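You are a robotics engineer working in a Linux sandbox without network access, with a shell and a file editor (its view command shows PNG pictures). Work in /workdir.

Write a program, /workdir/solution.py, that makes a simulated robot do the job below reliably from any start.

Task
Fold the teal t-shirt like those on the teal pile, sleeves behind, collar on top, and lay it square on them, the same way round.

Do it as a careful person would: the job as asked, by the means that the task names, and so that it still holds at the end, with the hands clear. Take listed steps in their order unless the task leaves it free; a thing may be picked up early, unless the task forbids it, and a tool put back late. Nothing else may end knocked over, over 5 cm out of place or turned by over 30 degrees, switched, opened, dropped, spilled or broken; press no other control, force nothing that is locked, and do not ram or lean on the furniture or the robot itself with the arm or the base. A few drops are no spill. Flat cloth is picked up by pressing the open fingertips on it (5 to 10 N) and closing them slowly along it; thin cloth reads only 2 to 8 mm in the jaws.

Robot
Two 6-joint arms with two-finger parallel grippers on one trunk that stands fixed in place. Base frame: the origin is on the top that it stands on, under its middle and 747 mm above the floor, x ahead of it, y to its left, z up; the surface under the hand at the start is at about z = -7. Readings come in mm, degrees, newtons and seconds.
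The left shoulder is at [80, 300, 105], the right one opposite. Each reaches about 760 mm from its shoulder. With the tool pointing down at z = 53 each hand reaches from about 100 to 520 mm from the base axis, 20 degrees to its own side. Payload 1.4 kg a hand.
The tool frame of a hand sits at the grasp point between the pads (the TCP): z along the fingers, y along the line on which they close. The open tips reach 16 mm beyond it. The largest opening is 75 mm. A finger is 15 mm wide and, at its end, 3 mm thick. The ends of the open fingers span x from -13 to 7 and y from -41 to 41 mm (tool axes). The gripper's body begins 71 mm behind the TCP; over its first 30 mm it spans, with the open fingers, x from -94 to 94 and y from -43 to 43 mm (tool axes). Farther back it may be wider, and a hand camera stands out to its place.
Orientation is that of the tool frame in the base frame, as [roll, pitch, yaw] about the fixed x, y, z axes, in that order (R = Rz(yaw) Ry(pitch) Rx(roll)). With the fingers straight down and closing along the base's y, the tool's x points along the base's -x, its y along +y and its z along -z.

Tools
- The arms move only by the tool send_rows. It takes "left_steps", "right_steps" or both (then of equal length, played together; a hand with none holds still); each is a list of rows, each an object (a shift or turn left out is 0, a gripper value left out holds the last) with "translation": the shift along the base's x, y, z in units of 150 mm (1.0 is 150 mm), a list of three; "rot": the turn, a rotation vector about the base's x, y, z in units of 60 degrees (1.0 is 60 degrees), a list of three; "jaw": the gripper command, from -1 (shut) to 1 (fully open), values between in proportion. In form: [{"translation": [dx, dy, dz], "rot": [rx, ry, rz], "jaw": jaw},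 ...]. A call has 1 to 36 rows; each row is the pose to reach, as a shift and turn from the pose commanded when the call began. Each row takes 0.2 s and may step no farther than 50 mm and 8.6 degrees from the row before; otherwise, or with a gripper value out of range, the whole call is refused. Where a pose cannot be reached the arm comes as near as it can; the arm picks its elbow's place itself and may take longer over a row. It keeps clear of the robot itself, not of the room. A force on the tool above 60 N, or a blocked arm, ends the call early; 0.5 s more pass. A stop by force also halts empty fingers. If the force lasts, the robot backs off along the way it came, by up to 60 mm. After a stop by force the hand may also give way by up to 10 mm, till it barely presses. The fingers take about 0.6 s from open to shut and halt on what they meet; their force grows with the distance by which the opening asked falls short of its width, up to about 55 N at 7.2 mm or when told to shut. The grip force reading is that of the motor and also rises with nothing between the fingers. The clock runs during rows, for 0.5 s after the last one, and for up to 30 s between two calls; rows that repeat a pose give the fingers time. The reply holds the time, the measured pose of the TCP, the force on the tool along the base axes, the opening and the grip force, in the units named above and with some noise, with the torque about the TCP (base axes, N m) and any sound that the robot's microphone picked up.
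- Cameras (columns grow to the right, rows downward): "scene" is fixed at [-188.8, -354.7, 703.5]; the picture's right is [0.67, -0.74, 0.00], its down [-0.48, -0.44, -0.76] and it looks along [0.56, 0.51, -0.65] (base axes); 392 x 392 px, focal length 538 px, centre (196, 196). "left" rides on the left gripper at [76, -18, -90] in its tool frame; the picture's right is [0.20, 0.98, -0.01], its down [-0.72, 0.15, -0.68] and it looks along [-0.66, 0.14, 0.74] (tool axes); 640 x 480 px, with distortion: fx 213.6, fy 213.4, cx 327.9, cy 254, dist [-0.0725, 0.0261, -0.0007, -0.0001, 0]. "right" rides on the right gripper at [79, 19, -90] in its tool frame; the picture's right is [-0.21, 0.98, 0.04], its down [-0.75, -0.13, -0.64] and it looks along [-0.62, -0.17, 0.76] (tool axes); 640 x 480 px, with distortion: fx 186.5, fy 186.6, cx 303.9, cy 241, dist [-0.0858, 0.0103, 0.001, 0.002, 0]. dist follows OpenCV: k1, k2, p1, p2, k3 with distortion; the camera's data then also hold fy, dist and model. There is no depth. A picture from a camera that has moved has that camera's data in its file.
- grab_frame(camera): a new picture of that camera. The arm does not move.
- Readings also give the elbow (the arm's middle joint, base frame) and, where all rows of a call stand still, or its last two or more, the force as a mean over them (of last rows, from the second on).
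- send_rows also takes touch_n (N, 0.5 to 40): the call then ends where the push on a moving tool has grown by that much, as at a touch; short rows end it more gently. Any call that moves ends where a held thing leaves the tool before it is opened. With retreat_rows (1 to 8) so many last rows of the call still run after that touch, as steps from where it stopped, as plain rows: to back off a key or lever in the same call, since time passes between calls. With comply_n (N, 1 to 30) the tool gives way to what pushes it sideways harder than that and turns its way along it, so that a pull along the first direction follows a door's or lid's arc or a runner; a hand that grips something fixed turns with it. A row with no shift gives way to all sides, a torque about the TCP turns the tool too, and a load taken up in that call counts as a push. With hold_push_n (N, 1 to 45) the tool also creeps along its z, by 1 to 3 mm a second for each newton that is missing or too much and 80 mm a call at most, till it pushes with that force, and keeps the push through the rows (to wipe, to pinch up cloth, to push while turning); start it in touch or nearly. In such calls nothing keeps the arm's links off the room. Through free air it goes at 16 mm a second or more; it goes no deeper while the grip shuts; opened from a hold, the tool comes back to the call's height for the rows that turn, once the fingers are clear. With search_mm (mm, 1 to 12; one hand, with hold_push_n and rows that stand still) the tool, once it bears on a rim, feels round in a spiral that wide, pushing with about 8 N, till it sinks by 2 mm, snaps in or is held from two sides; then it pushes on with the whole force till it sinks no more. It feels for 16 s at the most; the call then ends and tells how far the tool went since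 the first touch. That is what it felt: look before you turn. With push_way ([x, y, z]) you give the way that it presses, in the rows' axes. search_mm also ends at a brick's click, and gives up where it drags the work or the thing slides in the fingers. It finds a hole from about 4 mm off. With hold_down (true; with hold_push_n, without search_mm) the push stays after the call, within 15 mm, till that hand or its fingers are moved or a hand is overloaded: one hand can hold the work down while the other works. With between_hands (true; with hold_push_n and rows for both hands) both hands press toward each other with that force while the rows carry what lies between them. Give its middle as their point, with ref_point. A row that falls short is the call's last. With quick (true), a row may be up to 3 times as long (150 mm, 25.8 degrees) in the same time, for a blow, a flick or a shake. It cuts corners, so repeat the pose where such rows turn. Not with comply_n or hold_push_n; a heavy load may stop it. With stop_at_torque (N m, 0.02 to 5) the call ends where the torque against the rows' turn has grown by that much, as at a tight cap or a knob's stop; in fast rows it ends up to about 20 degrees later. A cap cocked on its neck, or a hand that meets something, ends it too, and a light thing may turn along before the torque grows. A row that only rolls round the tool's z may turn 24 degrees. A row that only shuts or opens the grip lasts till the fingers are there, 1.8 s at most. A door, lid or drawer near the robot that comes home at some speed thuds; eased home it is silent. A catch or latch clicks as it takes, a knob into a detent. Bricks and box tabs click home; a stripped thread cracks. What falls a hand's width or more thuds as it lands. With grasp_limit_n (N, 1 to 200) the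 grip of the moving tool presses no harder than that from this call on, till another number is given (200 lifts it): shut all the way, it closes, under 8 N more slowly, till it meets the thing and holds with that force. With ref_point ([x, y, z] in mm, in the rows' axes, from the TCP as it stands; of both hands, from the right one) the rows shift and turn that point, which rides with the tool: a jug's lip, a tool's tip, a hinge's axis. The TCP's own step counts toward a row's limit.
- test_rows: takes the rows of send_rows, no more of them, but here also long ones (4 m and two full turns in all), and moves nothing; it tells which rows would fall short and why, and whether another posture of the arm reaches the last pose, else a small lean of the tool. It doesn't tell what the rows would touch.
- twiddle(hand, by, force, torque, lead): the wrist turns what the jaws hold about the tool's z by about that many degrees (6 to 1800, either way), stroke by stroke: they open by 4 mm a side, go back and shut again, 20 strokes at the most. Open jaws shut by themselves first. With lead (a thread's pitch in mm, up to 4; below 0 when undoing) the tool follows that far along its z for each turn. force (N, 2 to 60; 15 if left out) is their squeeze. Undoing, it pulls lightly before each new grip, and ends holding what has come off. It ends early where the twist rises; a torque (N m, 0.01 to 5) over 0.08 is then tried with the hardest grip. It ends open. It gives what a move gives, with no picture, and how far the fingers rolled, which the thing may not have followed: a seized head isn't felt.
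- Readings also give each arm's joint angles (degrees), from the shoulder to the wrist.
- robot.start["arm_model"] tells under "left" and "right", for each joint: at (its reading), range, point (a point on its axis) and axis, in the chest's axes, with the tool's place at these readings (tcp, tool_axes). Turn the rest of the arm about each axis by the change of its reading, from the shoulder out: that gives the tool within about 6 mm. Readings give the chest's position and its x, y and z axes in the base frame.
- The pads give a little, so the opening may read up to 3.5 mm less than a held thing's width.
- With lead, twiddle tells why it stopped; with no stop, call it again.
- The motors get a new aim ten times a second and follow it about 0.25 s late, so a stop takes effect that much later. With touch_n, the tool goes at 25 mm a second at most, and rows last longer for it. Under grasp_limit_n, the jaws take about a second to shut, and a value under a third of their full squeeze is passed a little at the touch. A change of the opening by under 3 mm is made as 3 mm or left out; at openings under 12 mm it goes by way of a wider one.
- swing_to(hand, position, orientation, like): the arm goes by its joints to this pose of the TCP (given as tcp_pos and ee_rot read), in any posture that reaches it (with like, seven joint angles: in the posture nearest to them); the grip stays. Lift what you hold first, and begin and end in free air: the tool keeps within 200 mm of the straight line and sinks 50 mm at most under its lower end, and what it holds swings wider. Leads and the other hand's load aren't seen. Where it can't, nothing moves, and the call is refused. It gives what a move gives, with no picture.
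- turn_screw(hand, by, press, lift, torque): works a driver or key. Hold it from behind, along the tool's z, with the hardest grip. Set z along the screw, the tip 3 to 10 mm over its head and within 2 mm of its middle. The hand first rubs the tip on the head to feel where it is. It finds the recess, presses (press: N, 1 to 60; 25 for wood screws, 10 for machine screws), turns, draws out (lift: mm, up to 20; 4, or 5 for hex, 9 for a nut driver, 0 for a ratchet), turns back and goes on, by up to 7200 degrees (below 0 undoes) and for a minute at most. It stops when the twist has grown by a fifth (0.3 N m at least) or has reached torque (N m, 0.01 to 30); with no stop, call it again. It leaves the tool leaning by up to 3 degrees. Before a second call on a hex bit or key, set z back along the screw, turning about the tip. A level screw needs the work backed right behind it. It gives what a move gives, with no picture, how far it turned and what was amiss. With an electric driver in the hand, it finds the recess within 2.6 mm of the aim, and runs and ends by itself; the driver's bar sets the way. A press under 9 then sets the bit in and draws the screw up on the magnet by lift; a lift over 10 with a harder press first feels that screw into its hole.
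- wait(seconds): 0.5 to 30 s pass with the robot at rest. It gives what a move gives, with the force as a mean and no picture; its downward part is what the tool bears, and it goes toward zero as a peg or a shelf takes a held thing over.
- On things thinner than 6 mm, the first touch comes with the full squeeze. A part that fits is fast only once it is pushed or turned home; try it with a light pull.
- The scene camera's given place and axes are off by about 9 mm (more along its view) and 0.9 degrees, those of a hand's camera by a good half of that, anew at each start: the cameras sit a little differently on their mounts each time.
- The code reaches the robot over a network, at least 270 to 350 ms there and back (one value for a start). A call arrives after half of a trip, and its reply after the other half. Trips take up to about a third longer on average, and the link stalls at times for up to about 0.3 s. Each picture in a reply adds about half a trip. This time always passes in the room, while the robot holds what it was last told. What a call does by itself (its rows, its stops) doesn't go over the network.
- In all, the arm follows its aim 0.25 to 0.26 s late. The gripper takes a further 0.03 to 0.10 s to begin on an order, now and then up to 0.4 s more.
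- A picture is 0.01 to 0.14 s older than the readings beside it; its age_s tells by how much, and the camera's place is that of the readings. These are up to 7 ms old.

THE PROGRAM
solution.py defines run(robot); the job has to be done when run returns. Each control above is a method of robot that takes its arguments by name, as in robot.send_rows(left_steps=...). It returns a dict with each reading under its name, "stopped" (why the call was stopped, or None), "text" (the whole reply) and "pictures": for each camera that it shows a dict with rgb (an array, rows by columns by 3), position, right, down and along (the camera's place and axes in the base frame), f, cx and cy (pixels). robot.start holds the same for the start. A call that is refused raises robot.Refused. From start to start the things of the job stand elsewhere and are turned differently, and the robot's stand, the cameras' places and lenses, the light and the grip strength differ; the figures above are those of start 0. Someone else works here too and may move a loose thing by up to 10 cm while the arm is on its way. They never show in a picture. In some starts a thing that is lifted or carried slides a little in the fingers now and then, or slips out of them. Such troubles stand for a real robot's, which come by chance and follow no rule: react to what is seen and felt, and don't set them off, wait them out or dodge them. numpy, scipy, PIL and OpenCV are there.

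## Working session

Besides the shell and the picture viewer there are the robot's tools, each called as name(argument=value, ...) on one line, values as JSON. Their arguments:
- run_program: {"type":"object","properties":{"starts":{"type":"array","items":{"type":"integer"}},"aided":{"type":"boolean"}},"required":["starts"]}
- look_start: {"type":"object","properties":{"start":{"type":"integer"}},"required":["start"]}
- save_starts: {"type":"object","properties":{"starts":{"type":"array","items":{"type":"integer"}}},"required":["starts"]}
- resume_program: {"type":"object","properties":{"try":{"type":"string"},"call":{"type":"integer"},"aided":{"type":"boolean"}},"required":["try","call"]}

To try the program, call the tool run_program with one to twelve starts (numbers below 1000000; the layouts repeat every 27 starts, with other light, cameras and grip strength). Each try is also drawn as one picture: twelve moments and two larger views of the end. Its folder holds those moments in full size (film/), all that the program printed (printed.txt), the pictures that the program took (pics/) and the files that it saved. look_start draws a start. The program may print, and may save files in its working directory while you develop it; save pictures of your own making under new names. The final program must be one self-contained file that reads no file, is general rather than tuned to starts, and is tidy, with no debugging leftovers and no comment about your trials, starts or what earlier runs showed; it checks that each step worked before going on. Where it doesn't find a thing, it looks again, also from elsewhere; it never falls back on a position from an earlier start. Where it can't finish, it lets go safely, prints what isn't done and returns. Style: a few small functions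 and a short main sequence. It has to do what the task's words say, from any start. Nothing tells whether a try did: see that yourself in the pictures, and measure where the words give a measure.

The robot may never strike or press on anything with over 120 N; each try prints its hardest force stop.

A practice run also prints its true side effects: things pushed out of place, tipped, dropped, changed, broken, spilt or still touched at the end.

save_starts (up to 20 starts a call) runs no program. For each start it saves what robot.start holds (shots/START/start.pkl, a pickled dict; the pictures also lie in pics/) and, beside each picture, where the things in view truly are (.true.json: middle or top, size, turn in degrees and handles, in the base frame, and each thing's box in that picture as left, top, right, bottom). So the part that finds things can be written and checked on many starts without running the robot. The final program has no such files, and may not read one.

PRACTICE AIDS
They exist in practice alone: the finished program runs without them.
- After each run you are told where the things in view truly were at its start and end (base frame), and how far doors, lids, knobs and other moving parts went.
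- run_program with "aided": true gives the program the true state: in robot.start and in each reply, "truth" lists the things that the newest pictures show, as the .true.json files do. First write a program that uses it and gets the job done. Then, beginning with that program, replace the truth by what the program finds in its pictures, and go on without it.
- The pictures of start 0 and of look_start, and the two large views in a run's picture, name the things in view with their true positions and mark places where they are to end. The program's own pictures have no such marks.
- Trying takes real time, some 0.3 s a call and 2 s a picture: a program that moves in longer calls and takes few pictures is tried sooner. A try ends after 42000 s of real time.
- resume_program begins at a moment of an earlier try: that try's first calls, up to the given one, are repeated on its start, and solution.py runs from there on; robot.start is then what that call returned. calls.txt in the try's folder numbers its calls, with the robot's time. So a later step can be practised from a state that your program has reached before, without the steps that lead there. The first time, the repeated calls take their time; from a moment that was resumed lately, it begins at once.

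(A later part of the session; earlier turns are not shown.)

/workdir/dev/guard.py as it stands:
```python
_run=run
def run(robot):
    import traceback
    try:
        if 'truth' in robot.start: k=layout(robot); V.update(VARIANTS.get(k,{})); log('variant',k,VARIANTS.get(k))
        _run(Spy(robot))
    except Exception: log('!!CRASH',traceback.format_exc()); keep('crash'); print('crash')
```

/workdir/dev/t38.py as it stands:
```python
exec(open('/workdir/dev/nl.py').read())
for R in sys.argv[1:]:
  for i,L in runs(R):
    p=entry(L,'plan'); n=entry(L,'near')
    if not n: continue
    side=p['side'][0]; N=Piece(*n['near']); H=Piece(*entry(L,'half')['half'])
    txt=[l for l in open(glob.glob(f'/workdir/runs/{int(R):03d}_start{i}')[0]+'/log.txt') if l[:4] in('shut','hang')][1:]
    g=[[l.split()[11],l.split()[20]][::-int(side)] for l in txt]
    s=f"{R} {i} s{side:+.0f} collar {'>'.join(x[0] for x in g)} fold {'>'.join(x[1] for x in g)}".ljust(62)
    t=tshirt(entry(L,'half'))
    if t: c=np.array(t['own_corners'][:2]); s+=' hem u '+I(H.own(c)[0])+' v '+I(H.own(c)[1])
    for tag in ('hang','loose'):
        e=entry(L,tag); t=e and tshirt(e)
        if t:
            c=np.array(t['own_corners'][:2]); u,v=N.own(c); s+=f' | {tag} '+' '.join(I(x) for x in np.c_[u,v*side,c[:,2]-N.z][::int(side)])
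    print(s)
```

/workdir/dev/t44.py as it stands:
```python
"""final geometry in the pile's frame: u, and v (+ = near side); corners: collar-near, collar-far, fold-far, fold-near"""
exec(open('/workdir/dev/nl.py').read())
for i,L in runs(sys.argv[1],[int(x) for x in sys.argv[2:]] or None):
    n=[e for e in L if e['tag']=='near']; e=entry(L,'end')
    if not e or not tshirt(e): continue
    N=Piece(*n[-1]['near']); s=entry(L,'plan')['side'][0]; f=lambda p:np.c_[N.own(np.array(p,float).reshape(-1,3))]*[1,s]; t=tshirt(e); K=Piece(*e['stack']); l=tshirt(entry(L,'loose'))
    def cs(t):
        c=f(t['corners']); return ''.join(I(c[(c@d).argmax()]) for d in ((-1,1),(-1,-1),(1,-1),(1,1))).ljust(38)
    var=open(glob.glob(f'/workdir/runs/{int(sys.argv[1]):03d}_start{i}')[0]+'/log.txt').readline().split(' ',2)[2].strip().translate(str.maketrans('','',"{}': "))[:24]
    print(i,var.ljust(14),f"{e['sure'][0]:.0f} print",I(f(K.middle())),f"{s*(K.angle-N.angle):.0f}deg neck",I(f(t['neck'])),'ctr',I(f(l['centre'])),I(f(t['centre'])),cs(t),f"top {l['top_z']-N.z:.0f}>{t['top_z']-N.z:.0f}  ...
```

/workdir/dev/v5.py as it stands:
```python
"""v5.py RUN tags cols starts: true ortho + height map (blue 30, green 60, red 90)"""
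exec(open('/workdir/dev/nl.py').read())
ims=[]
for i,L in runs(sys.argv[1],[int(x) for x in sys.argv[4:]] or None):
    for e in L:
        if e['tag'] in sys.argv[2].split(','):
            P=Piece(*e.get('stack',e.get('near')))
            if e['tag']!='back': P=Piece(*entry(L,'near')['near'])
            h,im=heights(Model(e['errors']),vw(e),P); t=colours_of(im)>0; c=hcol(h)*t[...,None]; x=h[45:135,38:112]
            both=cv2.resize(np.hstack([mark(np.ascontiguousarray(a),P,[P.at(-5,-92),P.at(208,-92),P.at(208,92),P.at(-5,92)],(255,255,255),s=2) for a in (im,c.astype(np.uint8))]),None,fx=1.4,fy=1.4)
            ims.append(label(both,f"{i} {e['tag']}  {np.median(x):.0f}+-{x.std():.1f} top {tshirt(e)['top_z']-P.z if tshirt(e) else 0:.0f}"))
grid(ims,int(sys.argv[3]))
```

run_program(starts=[1085,1091,1092,1094,1095,1096,1097,1098,1100,1101,1102,1104], aided=true)

```text
start 1085: the program ran to its end; ended at 286 s after 118 calls; force stops 0; side effects: none; picture: runs/024_start1085/film.png
truly, at the start (base frame, mm): teal t-shirt middle [296.0, 12.0, 1.0], its own corners (two of the hem, then the upper outer ends) [[388.0, -260.0, 0.0], [364.0, 16.0, 14.0], [365.0, 281.0, -1.0], [59.0, -120.0, 0.0]], the middle of its top edge [142.0, 134.0, 0.0], 96% lying open; folded teal t-shirt middle [593.0, 213.0, 28.0]; folded teal t-shirt middle [593.0, 205.0, 8.0]
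truly, at the end (base frame, mm): teal t-shirt middle [602.0, 199.0, 36.0], its own corners (two of the hem, then the upper outer ends) [[509.0, 248.0, 28.0], [566.0, 262.0, 28.0], [585.0, 215.0, 29.0], [597.0, 241.0, 40.0]], the middle of its top edge [511.0, 270.0, 31.0], 32% lying open; folded teal t-shirt middle [591.0, 205.0, 19.0]; folded teal t-shirt middle [594.0, 198.0, 5.0]

start 1091: the program ran to its end; ended at 369 s after 150 calls; force stops 0; side effects: none; picture: runs/024_start1091/film.png
truly, at the start (base frame, mm): teal t-shirt middle [323.0, -125.0, 1.0], its own corners (two of the hem, then the upper outer ends) [[561.0, -282.0, 0.0], [548.0, 51.0, 1.0], [200.0, 123.0, 1.0], [218.0, -381.0, 1.0]], the middle of its top edge [121.0, -132.0, 0.0], 100% lying open; folded teal t-shirt middle [418.0, 244.0, 28.0]; folded teal t-shirt middle [425.0, 239.0, 8.0]
truly, at the end (base frame, mm): teal t-shirt middle [437.0, 249.0, 36.0], its own corners (two of the hem, then the upper outer ends) [[372.0, 201.0, 30.0], [341.0, 250.0, 28.0], [430.0, 216.0, 46.0], [441.0, 241.0, 31.0]], the middle of its top edge [329.0, 214.0, 35.0], 31% lying open; folded teal t-shirt middle [422.0, 251.0, 20.0]; folded teal t-shirt middle [429.0, 250.0, 5.0]

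start 1092: the program ran to its end; ended at 315 s after 129 calls; force stops 0; side effects: none; picture: runs/024_start1092/film.png
truly, at the start (base frame, mm): teal t-shirt middle [345.0, -71.0, -2.0], its own corners (two of the hem, then the upper outer ends) [[583.0, -222.0, -4.0], [567.0, 111.0, -3.0], [193.0, 133.0, -4.0], [239.0, -321.0, -3.0]], the middle of its top edge [149.0, -70.0, -4.0], 99% lying open; folded teal t-shirt middle [397.0, 334.0, 25.0]; folded teal t-shirt middle [404.0, 330.0, 5.0]
truly, at the end (base frame, mm): teal t-shirt middle [422.0, 343.0, 29.0], its own corners (two of the hem, then the upper outer ends) [[386.0, 256.0, 28.0], [295.0, 340.0, 25.0], [404.0, 303.0, 34.0], [448.0, 312.0, 33.0]], the middle of its top edge [310.0, 303.0, 28.0], 34% lying open; folded teal t-shirt middle [391.0, 348.0, 18.0]; folded teal t-shirt middle [401.0, 345.0, 2.0]

start 1094: the program ran to its end; ended at 308 s after 130 calls; force stops 0; side effects: none; picture: runs/024_start1094/film.png
truly, at the start (base frame, mm): teal t-shirt middle [357.0, 45.0, -5.0], its own corners (two of the hem, then the upper outer ends) [[615.0, -77.0, -6.0], [555.0, 251.0, -5.0], [199.0, 272.0, -5.0], [291.0, -224.0, -5.0]], the middle of its top edge [158.0, 8.0, -6.0], 100% lying open; folded teal t-shirt middle [386.0, 462.0, 23.0]; folded teal t-shirt middle [394.0, 459.0, 3.0]
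truly, at the end (base frame, mm): teal t-shirt middle [413.0, 469.0, 33.0], its own corners (two of the hem, then the upper outer ends) [[351.0, 463.0, 23.0], [308.0, 455.0, 22.0], [405.0, 457.0, 46.0], [399.0, 443.0, 26.0]], the middle of its top edge [303.0, 431.0, 28.0], 31% lying open; folded teal t-shirt middle [391.0, 469.0, 15.0]; folded teal t-shirt middle [400.0, 469.0, 0.0]

start 1095: the program ran to its end; ended at 339 s after 142 calls; force stops 0; side effects: none; picture: runs/024_start1095/film.png
truly, at the start (base frame, mm): teal t-shirt middle [299.0, -16.0, -5.0], its own corners (two of the hem, then the upper outer ends) [[546.0, -158.0, -5.0], [512.0, 173.0, -5.0], [159.0, 223.0, -4.0], [211.0, -279.0, -4.0]], the middle of its top edge [97.0, -37.0, -5.0], 100% lying open; folded teal t-shirt middle [392.0, 394.0, 23.0]; folded teal t-shirt middle [400.0, 391.0, 3.0]
truly, at the end (base frame, mm): teal t-shirt middle [420.0, 372.0, 30.0], its own corners (two of the hem, then the upper outer ends) [[373.0, 373.0, 24.0], [308.0, 372.0, 23.0], [401.0, 330.0, 35.0], [431.0, 365.0, 23.0]], the middle of its top edge [301.0, 348.0, 31.0], 32% lying open; folded teal t-shirt middle [391.0, 378.0, 15.0]; folded teal t-shirt middle [399.0, 377.0, 0.0]

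start 1096: the program ran to its end; ended at 229 s after 99 calls; force stops 0; side effects: none; picture: runs/024_start1096/film.png
truly, at the start (base frame, mm): teal t-shirt middle [482.0, -331.0, -4.0], its own corners (two of the hem, then the upper outer ends) [[746.0, -223.0, -5.0], [464.0, -47.0, -4.0], [208.0, -294.0, -3.0], [635.0, -562.0, -4.0]], the middle of its top edge [375.0, -503.0, -5.0], 100% lying open; folded teal t-shirt middle [253.0, 39.0, 23.0]; folded teal t-shirt middle [261.0, 41.0, 3.0]
truly, at the end (base frame, mm): teal t-shirt middle [263.0, 56.0, 33.0], its own corners (two of the hem, then the upper outer ends) [[228.0, -15.0, 23.0], [185.0, -24.0, 23.0], [282.0, 17.0, 38.0], [253.0, 75.0, 29.0]], the middle of its top edge [200.0, -36.0, 29.0], 30% lying open; folded teal t-shirt middle [253.0, 39.0, 15.0]; folded teal t-shirt middle [261.0, 41.0, 1.0]

start 1097: the program ran to its end; ended at 312 s after 140 calls; force stops 0; side effects: none; picture: runs/024_start1097/film.png
truly, at the start (base frame, mm): teal t-shirt middle [301.0, -37.0, 0.0], its own corners (two of the hem, then the upper outer ends) [[526.0, -213.0, -1.0], [540.0, 120.0, 0.0], [197.0, 219.0, 0.0], [177.0, -285.0, 0.0]], the middle of its top edge [99.0, -29.0, -1.0], 100% lying open; folded teal t-shirt middle [463.0, 273.0, 27.0]; folded teal t-shirt middle [469.0, 267.0, 7.0]
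truly, at the end (base frame, mm): teal t-shirt middle [478.0, 274.0, 39.0], its own corners (two of the hem, then the upper outer ends) [[399.0, 271.0, 28.0], [372.0, 309.0, 27.0], [457.0, 237.0, 51.0], [426.0, 253.0, 27.0]], the middle of its top edge [364.0, 280.0, 32.0], 28% lying open; folded teal t-shirt middle [470.0, 278.0, 19.0]; folded teal t-shirt middle [479.0, 276.0, 4.0]

start 1098: the program ran to its end; ended at 301 s after 129 calls; force stops 0; side effects: none; picture: runs/024_start1098/film.png
truly, at the start (base frame, mm): teal t-shirt middle [360.0, 69.0, -1.0], its own corners (two of the hem, then the upper outer ends) [[601.0, -85.0, -3.0], [578.0, 247.0, -2.0], [226.0, 306.0, -3.0], [294.0, -104.0, 13.0]], the middle of its top edge [157.0, 51.0, -3.0], 99% lying open; folded teal t-shirt middle [466.0, 358.0, 26.0]; folded teal t-shirt middle [472.0, 353.0, 6.0]
truly, at the end (base frame, mm): teal t-shirt middle [476.0, 342.0, 38.0], its own corners (two of the hem, then the upper outer ends) [[392.0, 334.0, 26.0], [369.0, 367.0, 25.0], [456.0, 307.0, 46.0], [458.0, 336.0, 26.0]], the middle of its top edge [361.0, 332.0, 27.0], 27% lying open; folded teal t-shirt middle [467.0, 344.0, 17.0]; folded teal t-shirt middle [476.0, 343.0, 3.0]

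start 1100: the program ran to its end; ended at 282 s after 117 calls; force stops 0; side effects: none; picture: runs/024_start1100/film.png
truly, at the start (base frame, mm): teal t-shirt middle [291.0, 18.0, -1.0], its own corners (two of the hem, then the upper outer ends) [[516.0, -157.0, -1.0], [529.0, 175.0, -1.0], [187.0, 275.0, 0.0], [166.0, -229.0, 0.0]], the middle of its top edge [88.0, 27.0, -1.0], 100% lying open; folded teal t-shirt middle [338.0, 435.0, 27.0]; folded teal t-shirt middle [344.0, 430.0, 7.0]
truly, at the end (base frame, mm): teal t-shirt middle [328.0, 428.0, 34.0], its own corners (two of the hem, then the upper outer ends) [[266.0, 398.0, 28.0], [214.0, 416.0, 30.0], [308.0, 387.0, 38.0], [323.0, 418.0, 30.0]], the middle of its top edge [215.0, 400.0, 35.0], 32% lying open; folded teal t-shirt middle [316.0, 432.0, 19.0]; folded teal t-shirt middle [324.0, 431.0, 4.0]

start 1101: the program ran to its end; ended at 276 s after 117 calls; force stops 0; side effects: none; picture: runs/024_start1101/film.png
truly, at the start (base frame, mm): teal t-shirt middle [289.0, -34.0, -4.0], its own corners (two of the hem, then the upper outer ends) [[548.0, -155.0, -5.0], [487.0, 172.0, -4.0], [131.0, 193.0, -4.0], [223.0, -303.0, -4.0]], the middle of its top edge [90.0, -71.0, -5.0], 100% lying open; folded teal t-shirt middle [378.0, 401.0, 23.0]; folded teal t-shirt middle [386.0, 398.0, 3.0]
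truly, at the end (base frame, mm): teal t-shirt middle [391.0, 391.0, 34.0], its own corners (two of the hem, then the upper outer ends) [[313.0, 346.0, 24.0], [280.0, 386.0, 25.0], [394.0, 346.0, 38.0], [383.0, 396.0, 25.0]], the middle of its top edge [277.0, 373.0, 31.0], 30% lying open; folded teal t-shirt middle [377.0, 395.0, 15.0]; folded teal t-shirt middle [385.0, 392.0, 1.0]

start 1102: the program ran to its end; ended at 285 s after 117 calls; force stops 0; side effects: none; picture: runs/024_start1102/film.png
truly, at the start (base frame, mm): teal t-shirt middle [317.0, 49.0, -5.0], its own corners (two of the hem, then the upper outer ends) [[575.0, -73.0, -5.0], [515.0, 254.0, -5.0], [159.0, 277.0, -4.0], [249.0, -219.0, -4.0]], the middle of its top edge [117.0, 13.0, -5.0], 100% lying open; folded teal t-shirt middle [326.0, 431.0, 23.0]; folded teal t-shirt middle [332.0, 425.0, 3.0]
truly, at the end (base frame, mm): teal t-shirt middle [329.0, 411.0, 30.0], its own corners (two of the hem, then the upper outer ends) [[266.0, 396.0, 24.0], [210.0, 443.0, 25.0], [313.0, 372.0, 31.0], [332.0, 401.0, 24.0]], the middle of its top edge [211.0, 414.0, 30.0], 32% lying open; folded teal t-shirt middle [318.0, 421.0, 14.0]; folded teal t-shirt middle [326.0, 418.0, 0.0]

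start 1104: the program ran to its end; ended at 286 s after 117 calls; force stops 0; side effects: none; picture: runs/024_start1104/film.png
truly, at the start (base frame, mm): teal t-shirt middle [320.0, -9.0, -6.0], its own corners (two of the hem, then the upper outer ends) [[550.0, -176.0, -7.0], [551.0, 156.0, -7.0], [241.0, 192.0, -4.0], [203.0, -259.0, -7.0]], the middle of its top edge [119.0, -6.0, -7.0], 100% lying open; folded teal t-shirt middle [406.0, 356.0, 21.0]; folded teal t-shirt middle [413.0, 352.0, 1.0]
truly, at the end (base frame, mm): teal t-shirt middle [416.0, 360.0, 31.0], its own corners (two of the hem, then the upper outer ends) [[343.0, 351.0, 21.0], [309.0, 359.0, 22.0], [424.0, 342.0, 31.0], [393.0, 349.0, 22.0]], the middle of its top edge [303.0, 340.0, 28.0], 30% lying open; folded teal t-shirt middle [403.0, 360.0, 12.0]; folded teal t-shirt middle [411.0, 357.0, -2.0]
```

```bash
cd /workdir/dev && export OMP_NUM_THREADS=1 && sed -i 's/))\[:24\]/))[:12]/; s/var.ljust(14)/var.ljust(12)/' t44.py && python3 t44.py 24; python3 t38.py 24 | cut -c1-92 | tr -s ' '; grep -h '!!' ../runs/024*/log.txt | cut -c1-200 | head; python3 v5.py 24 end 4
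```

```text
1085 first(98,308 96 print (107,8) -1deg neck (-6,17) ctr (110,8) (109,5) (8,114)(18,-107)(203,-104)(204,113)    top 68>56 z 39 open 0.33 pile (100,4) hems (8,41)(41,-18)(88,3)(76,-22)
1091 land45       96 print (114,6) 5deg neck (-3,3) ctr (109,-1) (110,-5) (-4,89)(21,-112)(199,-111)(205,99)     top 65>56 z 37 open 0.32 pile (95,-2) hems (28,-27)(20,36)(90,-37)(110,-20)
1092 land45       95 print (122,8) 9deg neck (11,-11) ctr (132,-16) (129,-16) (11,86)(48,-118)(242,-139)(213,104)    top 64>52 z 30 open 0.34 pile (102,-1) hems (61,-83)(10,29)(97,-47)(143,-54)
1094 first(98,308 94 print (115,8) 1deg neck (7,6) ctr (123,-1) (123,-7) (23,98)(18,-81)(203,-110)(213,92)      top 84>66 z 38 open 0.31 pile (103,1) hems (65,12)(23,24)(112,-15)(100,-28)
1095 via[(-5,306, 95 print (119,8) 5deg neck (10,4) ctr (129,-1) (130,-6) (3,85)(22,-72)(213,-140)(215,100)      top 77>64 z 38 open 0.33 pile (104,5) hems (84,7)(22,24)(101,-42)(139,-19)
1096 land45       95 print (118,10) 6deg neck (8,4) ctr (121,7) (120,1) (-9,82)(16,-85)(217,-102)(209,99)      top 65>57 z 38 open 0.3 pile (100,0) hems (41,-8)(10,23)(98,-36)(130,20)
1097 first(98,308 93 print (112,14) -0deg neck (-8,20) ctr (106,8) (107,4) (15,109)(12,-80)(215,-62)(208,94)      top 77>62 z 39 open 0.29 pile (100,5) hems (27,5)(1,52)(83,-34)(52,-18)
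1098 via[(-5,306, 95 print (113,10) 1deg neck (-7,13) ctr (109,12) (110,7) (14,102)(18,-71)(188,-93)(205,100)     top 87>74 z 41 open 0.29 pile (101,7) hems (25,8)(11,49)(85,-28)(91,-0)
1100 first(98,308 95 print (109,15) 1deg neck (-3,7) ctr (112,-7) (111,-10) (-3,86)(21,-104)(208,-121)(211,92)     top 61>51 z 35 open 0.32 pile (102,-2) hems (41,-16)(1,23)(77,-40)(102,-19)
1101 land45       96 print (111,9) -1deg neck (2,7) ctr (117,-3) (117,-9) (6,84)(16,-105)(206,-106)(218,86)      top 81>57 z 36 open 0.31 pile (105,-2) hems (29,-32)(9,19)(106,-52)(110,-2)
1102 via[(-5,306, 98 print (109,14) -1deg neck (0,12) ctr (117,-6) (116,-9) (13,95)(14,-85)(206,-115)(213,91)      top 61>52 z 34 open 0.32 pile (106,2) hems (51,-15)(3,41)(94,-45)(116,-20)
1104 via[(-5,306, 95 print (113,14) 2deg neck (3,16) ctr (115,10) (116,6) (7,100)(17,-71)(224,-74)(214,101)      top 82>65 z 35 open 0.3 pile (110,3) hems (42,16)(13,33)(119,-15)(90,0)
24 1085 s-1 collar 5.0>4.3 fold 5.0>5.0 hem u (-0,43) v (-167,108) | 
24 1091 s+1 collar 6.1>4.6 fold 4.8>4.2 hem u (7,20) v (-154,160) | h
24 1092 s+1 collar 5.1>4.6 fold 5.4>5.1 hem u (26,14) v (-172,149) | 
24 1094 s+1 collar 4.2>3.8 fold 5.9>4.2 hem u (12,8) v (-151,159) | h
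24 1095 s+1 collar 4.2>3.8 fold 6.1>4.4 hem u (9,7) v (-147,159) | ha
24 1096 s+1 collar 6.1>4.8 fold 5.3>4.9 hem u (-4,4) v (-164,160) | h
24 1097 s+1 collar 4.6>4.0 fold 5.1>4.5 hem u (15,19) v (-167,150) | 
24 1098 s+1 collar 6.2>4.7 fold 5.0>4.3 hem u (8,13) v (-165,162) | h
24 1100 s+1 collar 4.6>4.2 fold 5.0>4.2 hem u (15,11) v (-171,156) | 
24 1101 s+1 collar 6.1>4.9 fold 7.0>6.4 hem u (21,13) v (-173,151) | 
24 1102 s+1 collar 4.3>3.8 fold 5.9>4.6 hem u (19,10) v (-158,146) | 
24 1104 s+1 collar 5.9>4.5 fold 4.8>4.2 hem u (11,23) v (-160,162) | 
!!STOP 202.1 None left hand out of reach, approached as far as the arm can: row 20 (row 20: joint 4 at its end (1 is at the shoulder); short by 4.0 mm and 3.0 degrees)
!!STOP 199.6 None left hand out of reach, approached as far as the arm can: row 20 (row 20: joint 4 at its end (1 is at the shoulder); short by 7.0 mm and 7.0 degrees)
```

View /workdir/dev/m.png

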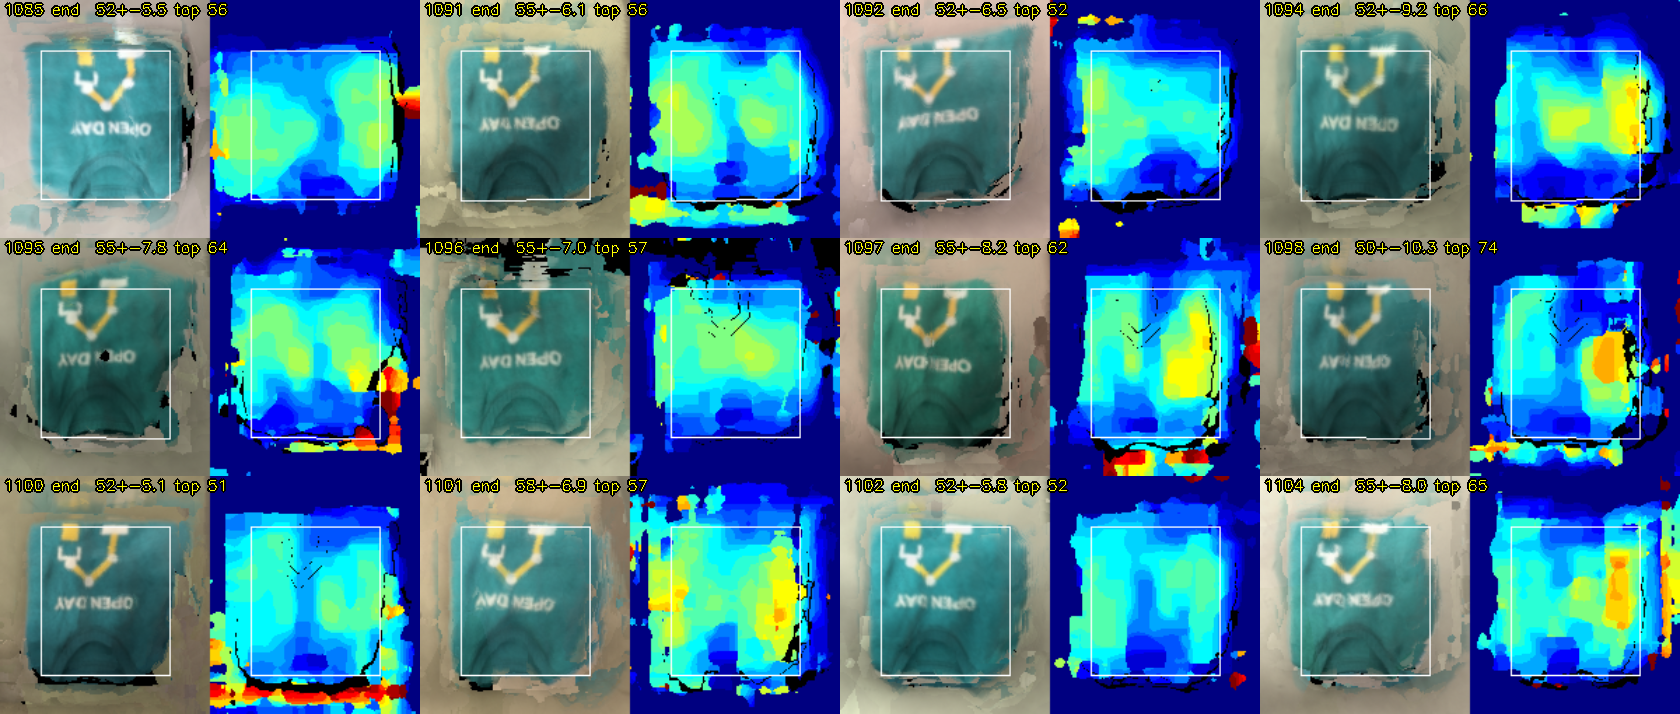

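```bash
cd /workdir; cat dev/mk.sh; cat dev/a1.py
```

```text
#!/bin/bash
cd /workdir/dev; cat a1.py a2.py a3.py dbg.py key.py var.py guard.py > ../solution.py
"""Fold the teal t-shirt like those on the pile and lay it square on them (mm, degrees, newtons)."""
import re
from collections import namedtuple
from contextlib import suppress
from itertools import islice, product

import cv2
import numpy as np
from scipy import ndimage
from scipy.optimize import least_squares, minimize
from scipy.spatial.transform import Rotation

# ---------------------------------------------------------------- the arms

HANDS = ('left', 'right')
SIDE = {'left': 1, 'right': -1}
UP = np.array([0.0, 0.0, 1.0])
TIP = 14.0                                                  # from the TCP to where the fingers touch
LOWEST = np.tile([-143, -82, 38, -82, 20, -112], 2)         # joint ranges, less a margin
HIGHEST = np.tile([168, 112, 156, 82, 160, 112], 2)
PLAY = np.tile([0.3, 0.85, 1.0, 1.0, 1.05, 1.15], 2)        # how far friction holds each joint back
GAIN = np.tile([80, 80, 80, 10, 10, 10.0], 2)               # joint stiffness, N m a radian
LINKS = [(2, [20, 0, 105]), (1, [0, 0, 264]), (1, [-60, 0, 245]),       # each joint's axis and the link after it
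         (1, [0, 0, 73.9]), (0, [0, 0, 0]), (2, [44, 0, 166.3])]
HULL = [(1, [0, 0, 20], [10, 0, 232], 46), (2, [-46, -30, 23], [-46, 30, 23], 57),      # link, from, to, radius
        (2, [-55, 0, 24], [-64, 0, 253], 42), (3, [19, 0, -7], [-58, 0, 69], 42),
        (5, [0, 0, 0], [-20, 0, 100], 37), (5, [34, 0, 52], [130, 17, 66], 18), (5, [29, 0, 98], [30, 0, 160], 35)]
RADII = np.repeat([radius for *_, radius in HULL], 5)
STAND = np.vstack([np.linspace(a, b, 8) for a, b in [                   # balls round the mast and the arms' feet
    ([-25, 0, 0, 78], [-20, 0, 130, 32]), ([-20, 0, 130, 28], [-100, 0, 480, 40]),
    ([65, 210, 20, 35], [65, 390, 20, 35]), ([65, -210, 20, 35], [65, -390, 20, 35]),
    ([60, 300, 0, 50], [75, 290, 110, 55]), ([60, -300, 0, 50], [75, -290, 110, 55])]])
HOME = np.array([-25, 10, 97, 80, 33, 58.0])                # out of the way, camera looking down
# A point so far ahead on the tool's axis, the line along which the jaws close, and the tool's tilt about that line.
Goal = namedtuple('Goal', 'place line tilt ahead', defaults=[0, TIP])


class Trouble(Exception):
    """A step did not work."""


def unit(v):
    return v / np.linalg.norm(v, axis=-1, keepdims=True)


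def heading(degrees, rise=0):
    a, b = np.radians([degrees, rise])
    return np.array([np.cos(a) * np.cos(b), np.sin(a) * np.cos(b), np.sin(b)])


def bearing(way):
    return np.degrees(np.arctan2(way[1], way[0]))


def wrapped(degrees):
    return (degrees + 180) % 360 - 180


def turned(vectors):
    return Rotation.from_rotvec(vectors, degrees=True).as_matrix()


def foot(hand):
    return np.array([60.0, 300.0 * SIDE[hand], 0.0])


def joints(hands):
    return np.repeat([hand in hands for hand in HANDS], 6)


def lifted(goals, mm):
    return {hand: goal._replace(place=goal.place + mm * UP) for hand, goal in goals.items()}


def apart(a, b):
    return np.sqrt(abs((a * a).sum(-1)[..., None] + (b * b).sum(-1)[..., None, :] - 2 * a @ np.swapaxes(b, -1, -2)))


def crowding(balls):
    """By how much each ball is too near the other arm, the robot's stand, its own upper arm or the table."""
    room = [(apart(balls['left'], balls['right']) - RADII).min(-1) - RADII]
    for b in balls.values():
        room += [(apart(b[:, 5:], STAND[:, :3]) - STAND[:, 3]).min(-1) - RADII[5:],
                 apart(b[:, 25:], b[:, :5]).min(-1) - RADII[0] - RADII[25:], b[:, :30, 2] - RADII[:30] + 25]
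    return np.maximum(35 - np.hstack(room), 0)


def shortfall(tcp, axes, place, line, tilt, ahead):
    """How far rows of tool poses are from a goal; how the jaws slant counts most near the table."""
    across, (x, y, z) = unit(np.cross(line, UP)), axes.transpose(2, 0, 1)
    askew = np.c_[np.arctan2(y @ across, -x @ across), z @ across - tilt]
    return [tcp + ahead * z - place, 4 * (z - np.cross(line, across) - tilt * across),
            (9 if ahead == TIP else 3) * np.arctan(3 * askew),
            np.interp(place[2] + ahead, (85, 165), (40, 2)) * (y - line)[:, 2:]]


class Model:
    """The arms' geometry. Each has errors: of its six joints, its foot's place, its camera's place and turn."""

    def __init__(self, errors=np.zeros((2, 15)), pile=np.zeros((1, 3))):
        self.errors, self.pile = dict(zip(HANDS, errors)), pile

    def minding(self, pile):
        return Model(self.errors.values(), np.array([pile.at(*spot) for spot in product((30, 105, 180), (-60, 0, 60))]))

    def chain(self, hand, Q):
        """A hand's TCP and tool axes, and the balls that wrap its arm, at a posture or at rows of postures."""
        s, error = -SIDE[hand], self.errors[hand]
        angles = (Q[..., joints([hand])] + error[:6] - [0, 0, 0, 0, 90, 0]) * [s, 1, 1, 1, s, s]
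        place, axes, links = foot(hand) + error[6:9], np.eye(3), []
        for (axis, link), angle in zip(LINKS, np.moveaxis(angles, -1, 0)):
            axes = axes @ turned(np.multiply.outer(angle, np.eye(3)[axis]))
            links.append((place[..., None, :], np.swapaxes(axes * [1, s, 1], -1, -2)))
            place = place + axes @ link
        balls = [links[k][0] + np.linspace(a, b, 5) @ links[k][1] for k, a, b, _ in HULL]
        return place, axes, np.concatenate(balls, -2)

    def tip(self, hand, Q):
        tcp, axes, _ = self.chain(hand, Q)
        return tcp + TIP * axes[..., 2]

    def misfit(self, Q, goals, before):
        """Residuals of rows of both arms' joint angles: goals missed, ranges passed and things come too near."""
        parts, balls = [0.01 * (Q - before), 2 * (Q - np.clip(Q, LOWEST, HIGHEST))], {}
        ends = [goal.place for goal in goals.values()]
        cloth = np.vstack([np.linspace(ends[0], ends[-1], 6) - drop * UP for drop in (0, 50, 100, 150)])
        for hand in HANDS:
            tcp, axes, balls[hand] = self.chain(hand, Q)
            if hand in goals:
                parts += shortfall(tcp, axes, *goals[hand])
                parts += [0.3 * np.maximum(RADII[10:30] + room - apart(balls[hand][:, 10:30], points).min(-1), 0)
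                          for points, room in ((cloth, 55), (self.pile, 60))]
        return np.hstack(parts + [0.3 * crowding(balls)])

    def posture(self, goals, before, rounds=12):
        """Joint angles of both arms, near those before and with no wrist flipped, that meet the goals; their cost."""
        goals = {hand: goal if self.chain(hand, before)[1][:, 0] @ np.cross(UP, goal.line) > 0 else
                 goal._replace(line=-goal.line, tilt=-goal.tilt) for hand, goal in goals.items()}
        Q, free = before, np.eye(12)[joints(goals)]
        for _ in range(rounds):
            r = self.misfit(np.vstack([Q, Q + 0.05 * free]), goals, before)
            J = (r[1:] - r[0]) / 0.05
            steps = [np.linalg.solve(J @ J.T + damp * np.eye(len(J)), -J @ r[0]) for damp in (0.003, 0.03, 0.3, 3, 30)]
            steps = np.vstack(steps + [0.3 * steps[0], 0.3 * steps[2], 0 * steps[0]])
            trials = Q + steps / np.maximum(abs(steps).max(1, keepdims=True) / 25, 1) @ free
            costs = (self.misfit(trials, goals, before) ** 2).sum(1)
            Q = trials[costs.argmin()]
            if costs[-1] - costs.min() < 0.02:
                break
        return Q, costs.min()

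    def best_posture(self, stations):
        """The posture at the first of the stations from which the arms get through all of them best, and the cost."""
        options = []
        for rolls in product(*[rolls_for(hand, goal) for hand, goal in stations[0].items()]):
            way = [self.posture(stations[0], first_guess(stations[0], rolls), 60)]
            for goals in stations[1:]:
                way.append(self.posture(goals, way[-1][0], 30))
            options.append((way[0][0], sum(cost for _, cost in way)))
        return min(options, key=lambda option: option[1])


def rolls_for(hand, goal):
    """The wrist rolls that about give the goal's line."""
    roll = SIDE[hand] * (bearing(goal.line) - bearing(goal.place - foot(hand)) - 90) % 180
    return [0.8 * option for option in (roll, roll - 180) if abs(option) < 150]


def first_guess(goals, rolls):
    guess = {hand: HOME for hand in HANDS}
    for (hand, goal), roll in zip(goals.items(), rolls):
        way = goal.place - foot(hand)
        far = np.hypot(*way[:2]) / 500
        guess[hand] = [-SIDE[hand] * bearing(way), 70 * far - 30, 150 - 80 * far, 55, 90, roll]
    return np.hstack([guess[hand] for hand in HANDS])


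def strides(a, b, mm, degrees):
    """Into how many rows the way between two postures has to be cut."""
    need = 1
    for hand in HANDS:
        tcp, axes, _ = Model().chain(hand, np.linspace(a, b, 7))
        turns = Rotation.from_matrix(axes[1:] @ axes[:-1].transpose(0, 2, 1)).magnitude()
        need = max(need, 6 * np.linalg.norm(np.diff(tcp, axis=0), axis=1).max() / mm,
                   6 * np.degrees(turns.max()) / degrees)
    return int(np.ceil(need))


def as_steps(start, rows):
    """The arguments of send_rows for rows of twelve joint angles and two openings, short of half a turn."""
    steps, count = {}, len(rows)
    for hand, openings in zip(HANDS, rows[:, 12:].T):
        tcp, axes, _ = Model().chain(hand, np.vstack([start, rows[:, :12]]))
        turns = Rotation.from_matrix(axes[1:] @ axes[0].T).as_rotvec(degrees=True)
        count = min(count, np.cumprod(np.linalg.norm(turns, axis=1) < 165).sum())
        steps[hand] = [{'translation': shift.tolist(), 'rot': turn.tolist(), 'jaw': min(jaw / 37.5 - 1, 1)}
                       for shift, turn, jaw in zip((tcp[1:] - tcp[0]) / 150, turns / 60, openings.tolist())]
    return {hand + '_steps': steps[hand][:count] for hand in HANDS}


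class Arms:
    """Queues joint paths for both arms and plays them, making up for friction and sag."""

    def __init__(self, robot):
        self.robot, self.reading, self.model, self.queue = robot, robot.start, Model(), []
        self.jaws = {hand: self.gap(hand) for hand in HANDS}
        self.push = dict.fromkeys(HANDS, 0)
        self.aim, self.sent, self.slack = self.angles(), self.angles(), np.zeros(12)

    def angles(self):
        return np.hstack([np.delete(self.reading[hand + '_joint angles'], 2) for hand in HANDS])

    def gap(self, hand):
        return self.reading[hand + '_finger_gap']

    def lean(self):
        """The joint offsets that make the fingertips press down as hard as asked."""
        probes = self.aim + np.vstack([np.zeros(12), 0.1 * np.eye(12)])
        work = sum(self.model.tip(hand, probes)[:, 2] * newtons for hand, newtons in self.push.items()) / 1000
        return -np.degrees((work[1:] - work[0]) / np.radians(0.1) / GAIN)

    def step(self, Q, pace=40):
        for aim in np.linspace(self.aim, Q, strides(self.aim, Q, pace, 7) + 1)[1:]:
            self.slack = np.clip(self.slack + np.clip(2 * (aim - self.aim), -1, 1), -PLAY, PLAY)
            self.aim = aim
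            order = np.clip(aim + self.slack + self.lean(), LOWEST - 2.5, HIGHEST + 2.5)
            self.queue.append(np.r_[order, [self.jaws[hand] for hand in HANDS]])

    def grip(self, hands, opening):
        self.jaws.update(dict.fromkeys(hands, opening))
        self.step(self.aim)

    def press(self, hands, newtons):
        self.push.update(dict.fromkeys(hands, newtons))
        self.step(self.aim)

    def ease(self):
        self.push = dict.fromkeys(HANDS, 0)

    def travel(self, Q):
        """To a posture through free air: straight, arm after arm or with the arms swung apart, as is safest."""
        def risk(stops):
            way = np.vstack([np.linspace(a, b, 20)[1:] for a, b in zip([self.aim] + stops, stops)])
            balls = {hand: self.model.chain(hand, way)[2] for hand in HANDS}
            lowest = min(self.model.tip(hand, way)[:, 2].min() for hand in HANDS)
            return crowding(balls).max(0).sum() + 3 * max(95 - lowest, 0) + 3 * len(stops)

        swing = np.tile([25, 0, 0, 0, 0, 0], 2)
        routes = [[Q], [self.aim - swing, Q - swing, Q]] + [[np.where(joints([hand]), Q, self.aim), Q] for hand in HANDS]
        for stop in min(routes, key=risk):
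            self.step(stop)

    def follow(self, stations, pace=25):
        """The fingertips go straight from station to station, so many mm a row."""
        here = {hand: Goal(self.model.tip(hand, self.aim), self.model.chain(hand, self.aim)[1][:, 1]) for hand in HANDS}
        for goals in stations:
            count = int(max(np.linalg.norm(goals[hand].place - here[hand].place) for hand in goals) / pace) + 1
            for t in np.arange(1, count + 1) / count:
                between = {hand: Goal((1 - t) * here[hand].place + t * place,
                                      unit((1 - t) * here[hand].line * np.sign(here[hand].line @ line) + t * line), tilt)
                           for hand, (place, line, tilt, _) in goals.items()}
                self.step(self.model.posture(between, self.aim)[0], 1.3 * pace)
            here = goals

    def go(self, rest=0):
        """Plays the queue, then so many rows at rest. A row that falls short is passed over."""
        orders, self.queue = self.queue + self.queue[-1:] * rest, []
        while orders:
            cuts = [np.linspace(np.r_[a[:12], b[12:]], b, strides(a[:12], b[:12], 48, 8.3) + 1)[1:]
                    for a, b in zip([self.sent] + orders, orders)]
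            rows = np.vstack(cuts)
            steps = as_steps(self.sent, rows[:36])
            self.reading, done = self.robot.send_rows(**steps), len(steps['left_steps'])
            self.sent = rows[done - 1, :12]
            if self.reading['stopped']:
                self.aim = self.sent = self.angles()
                raise Trouble('a move was stopped: ' + self.reading['stopped'])
            short = re.search(r'out of reach.*?row (\d+)', self.reading['text'])
            if short:
                self.sent, done = self.angles() + self.slack + self.lean(), max(int(short[1]), len(cuts[0]))
            orders = list(rows[done:])

    def settle(self, rest=1):
        """Comes to rest and takes what the arms then lack into account from here on."""
        self.go(rest)
        self.sent = self.angles() + self.slack
```

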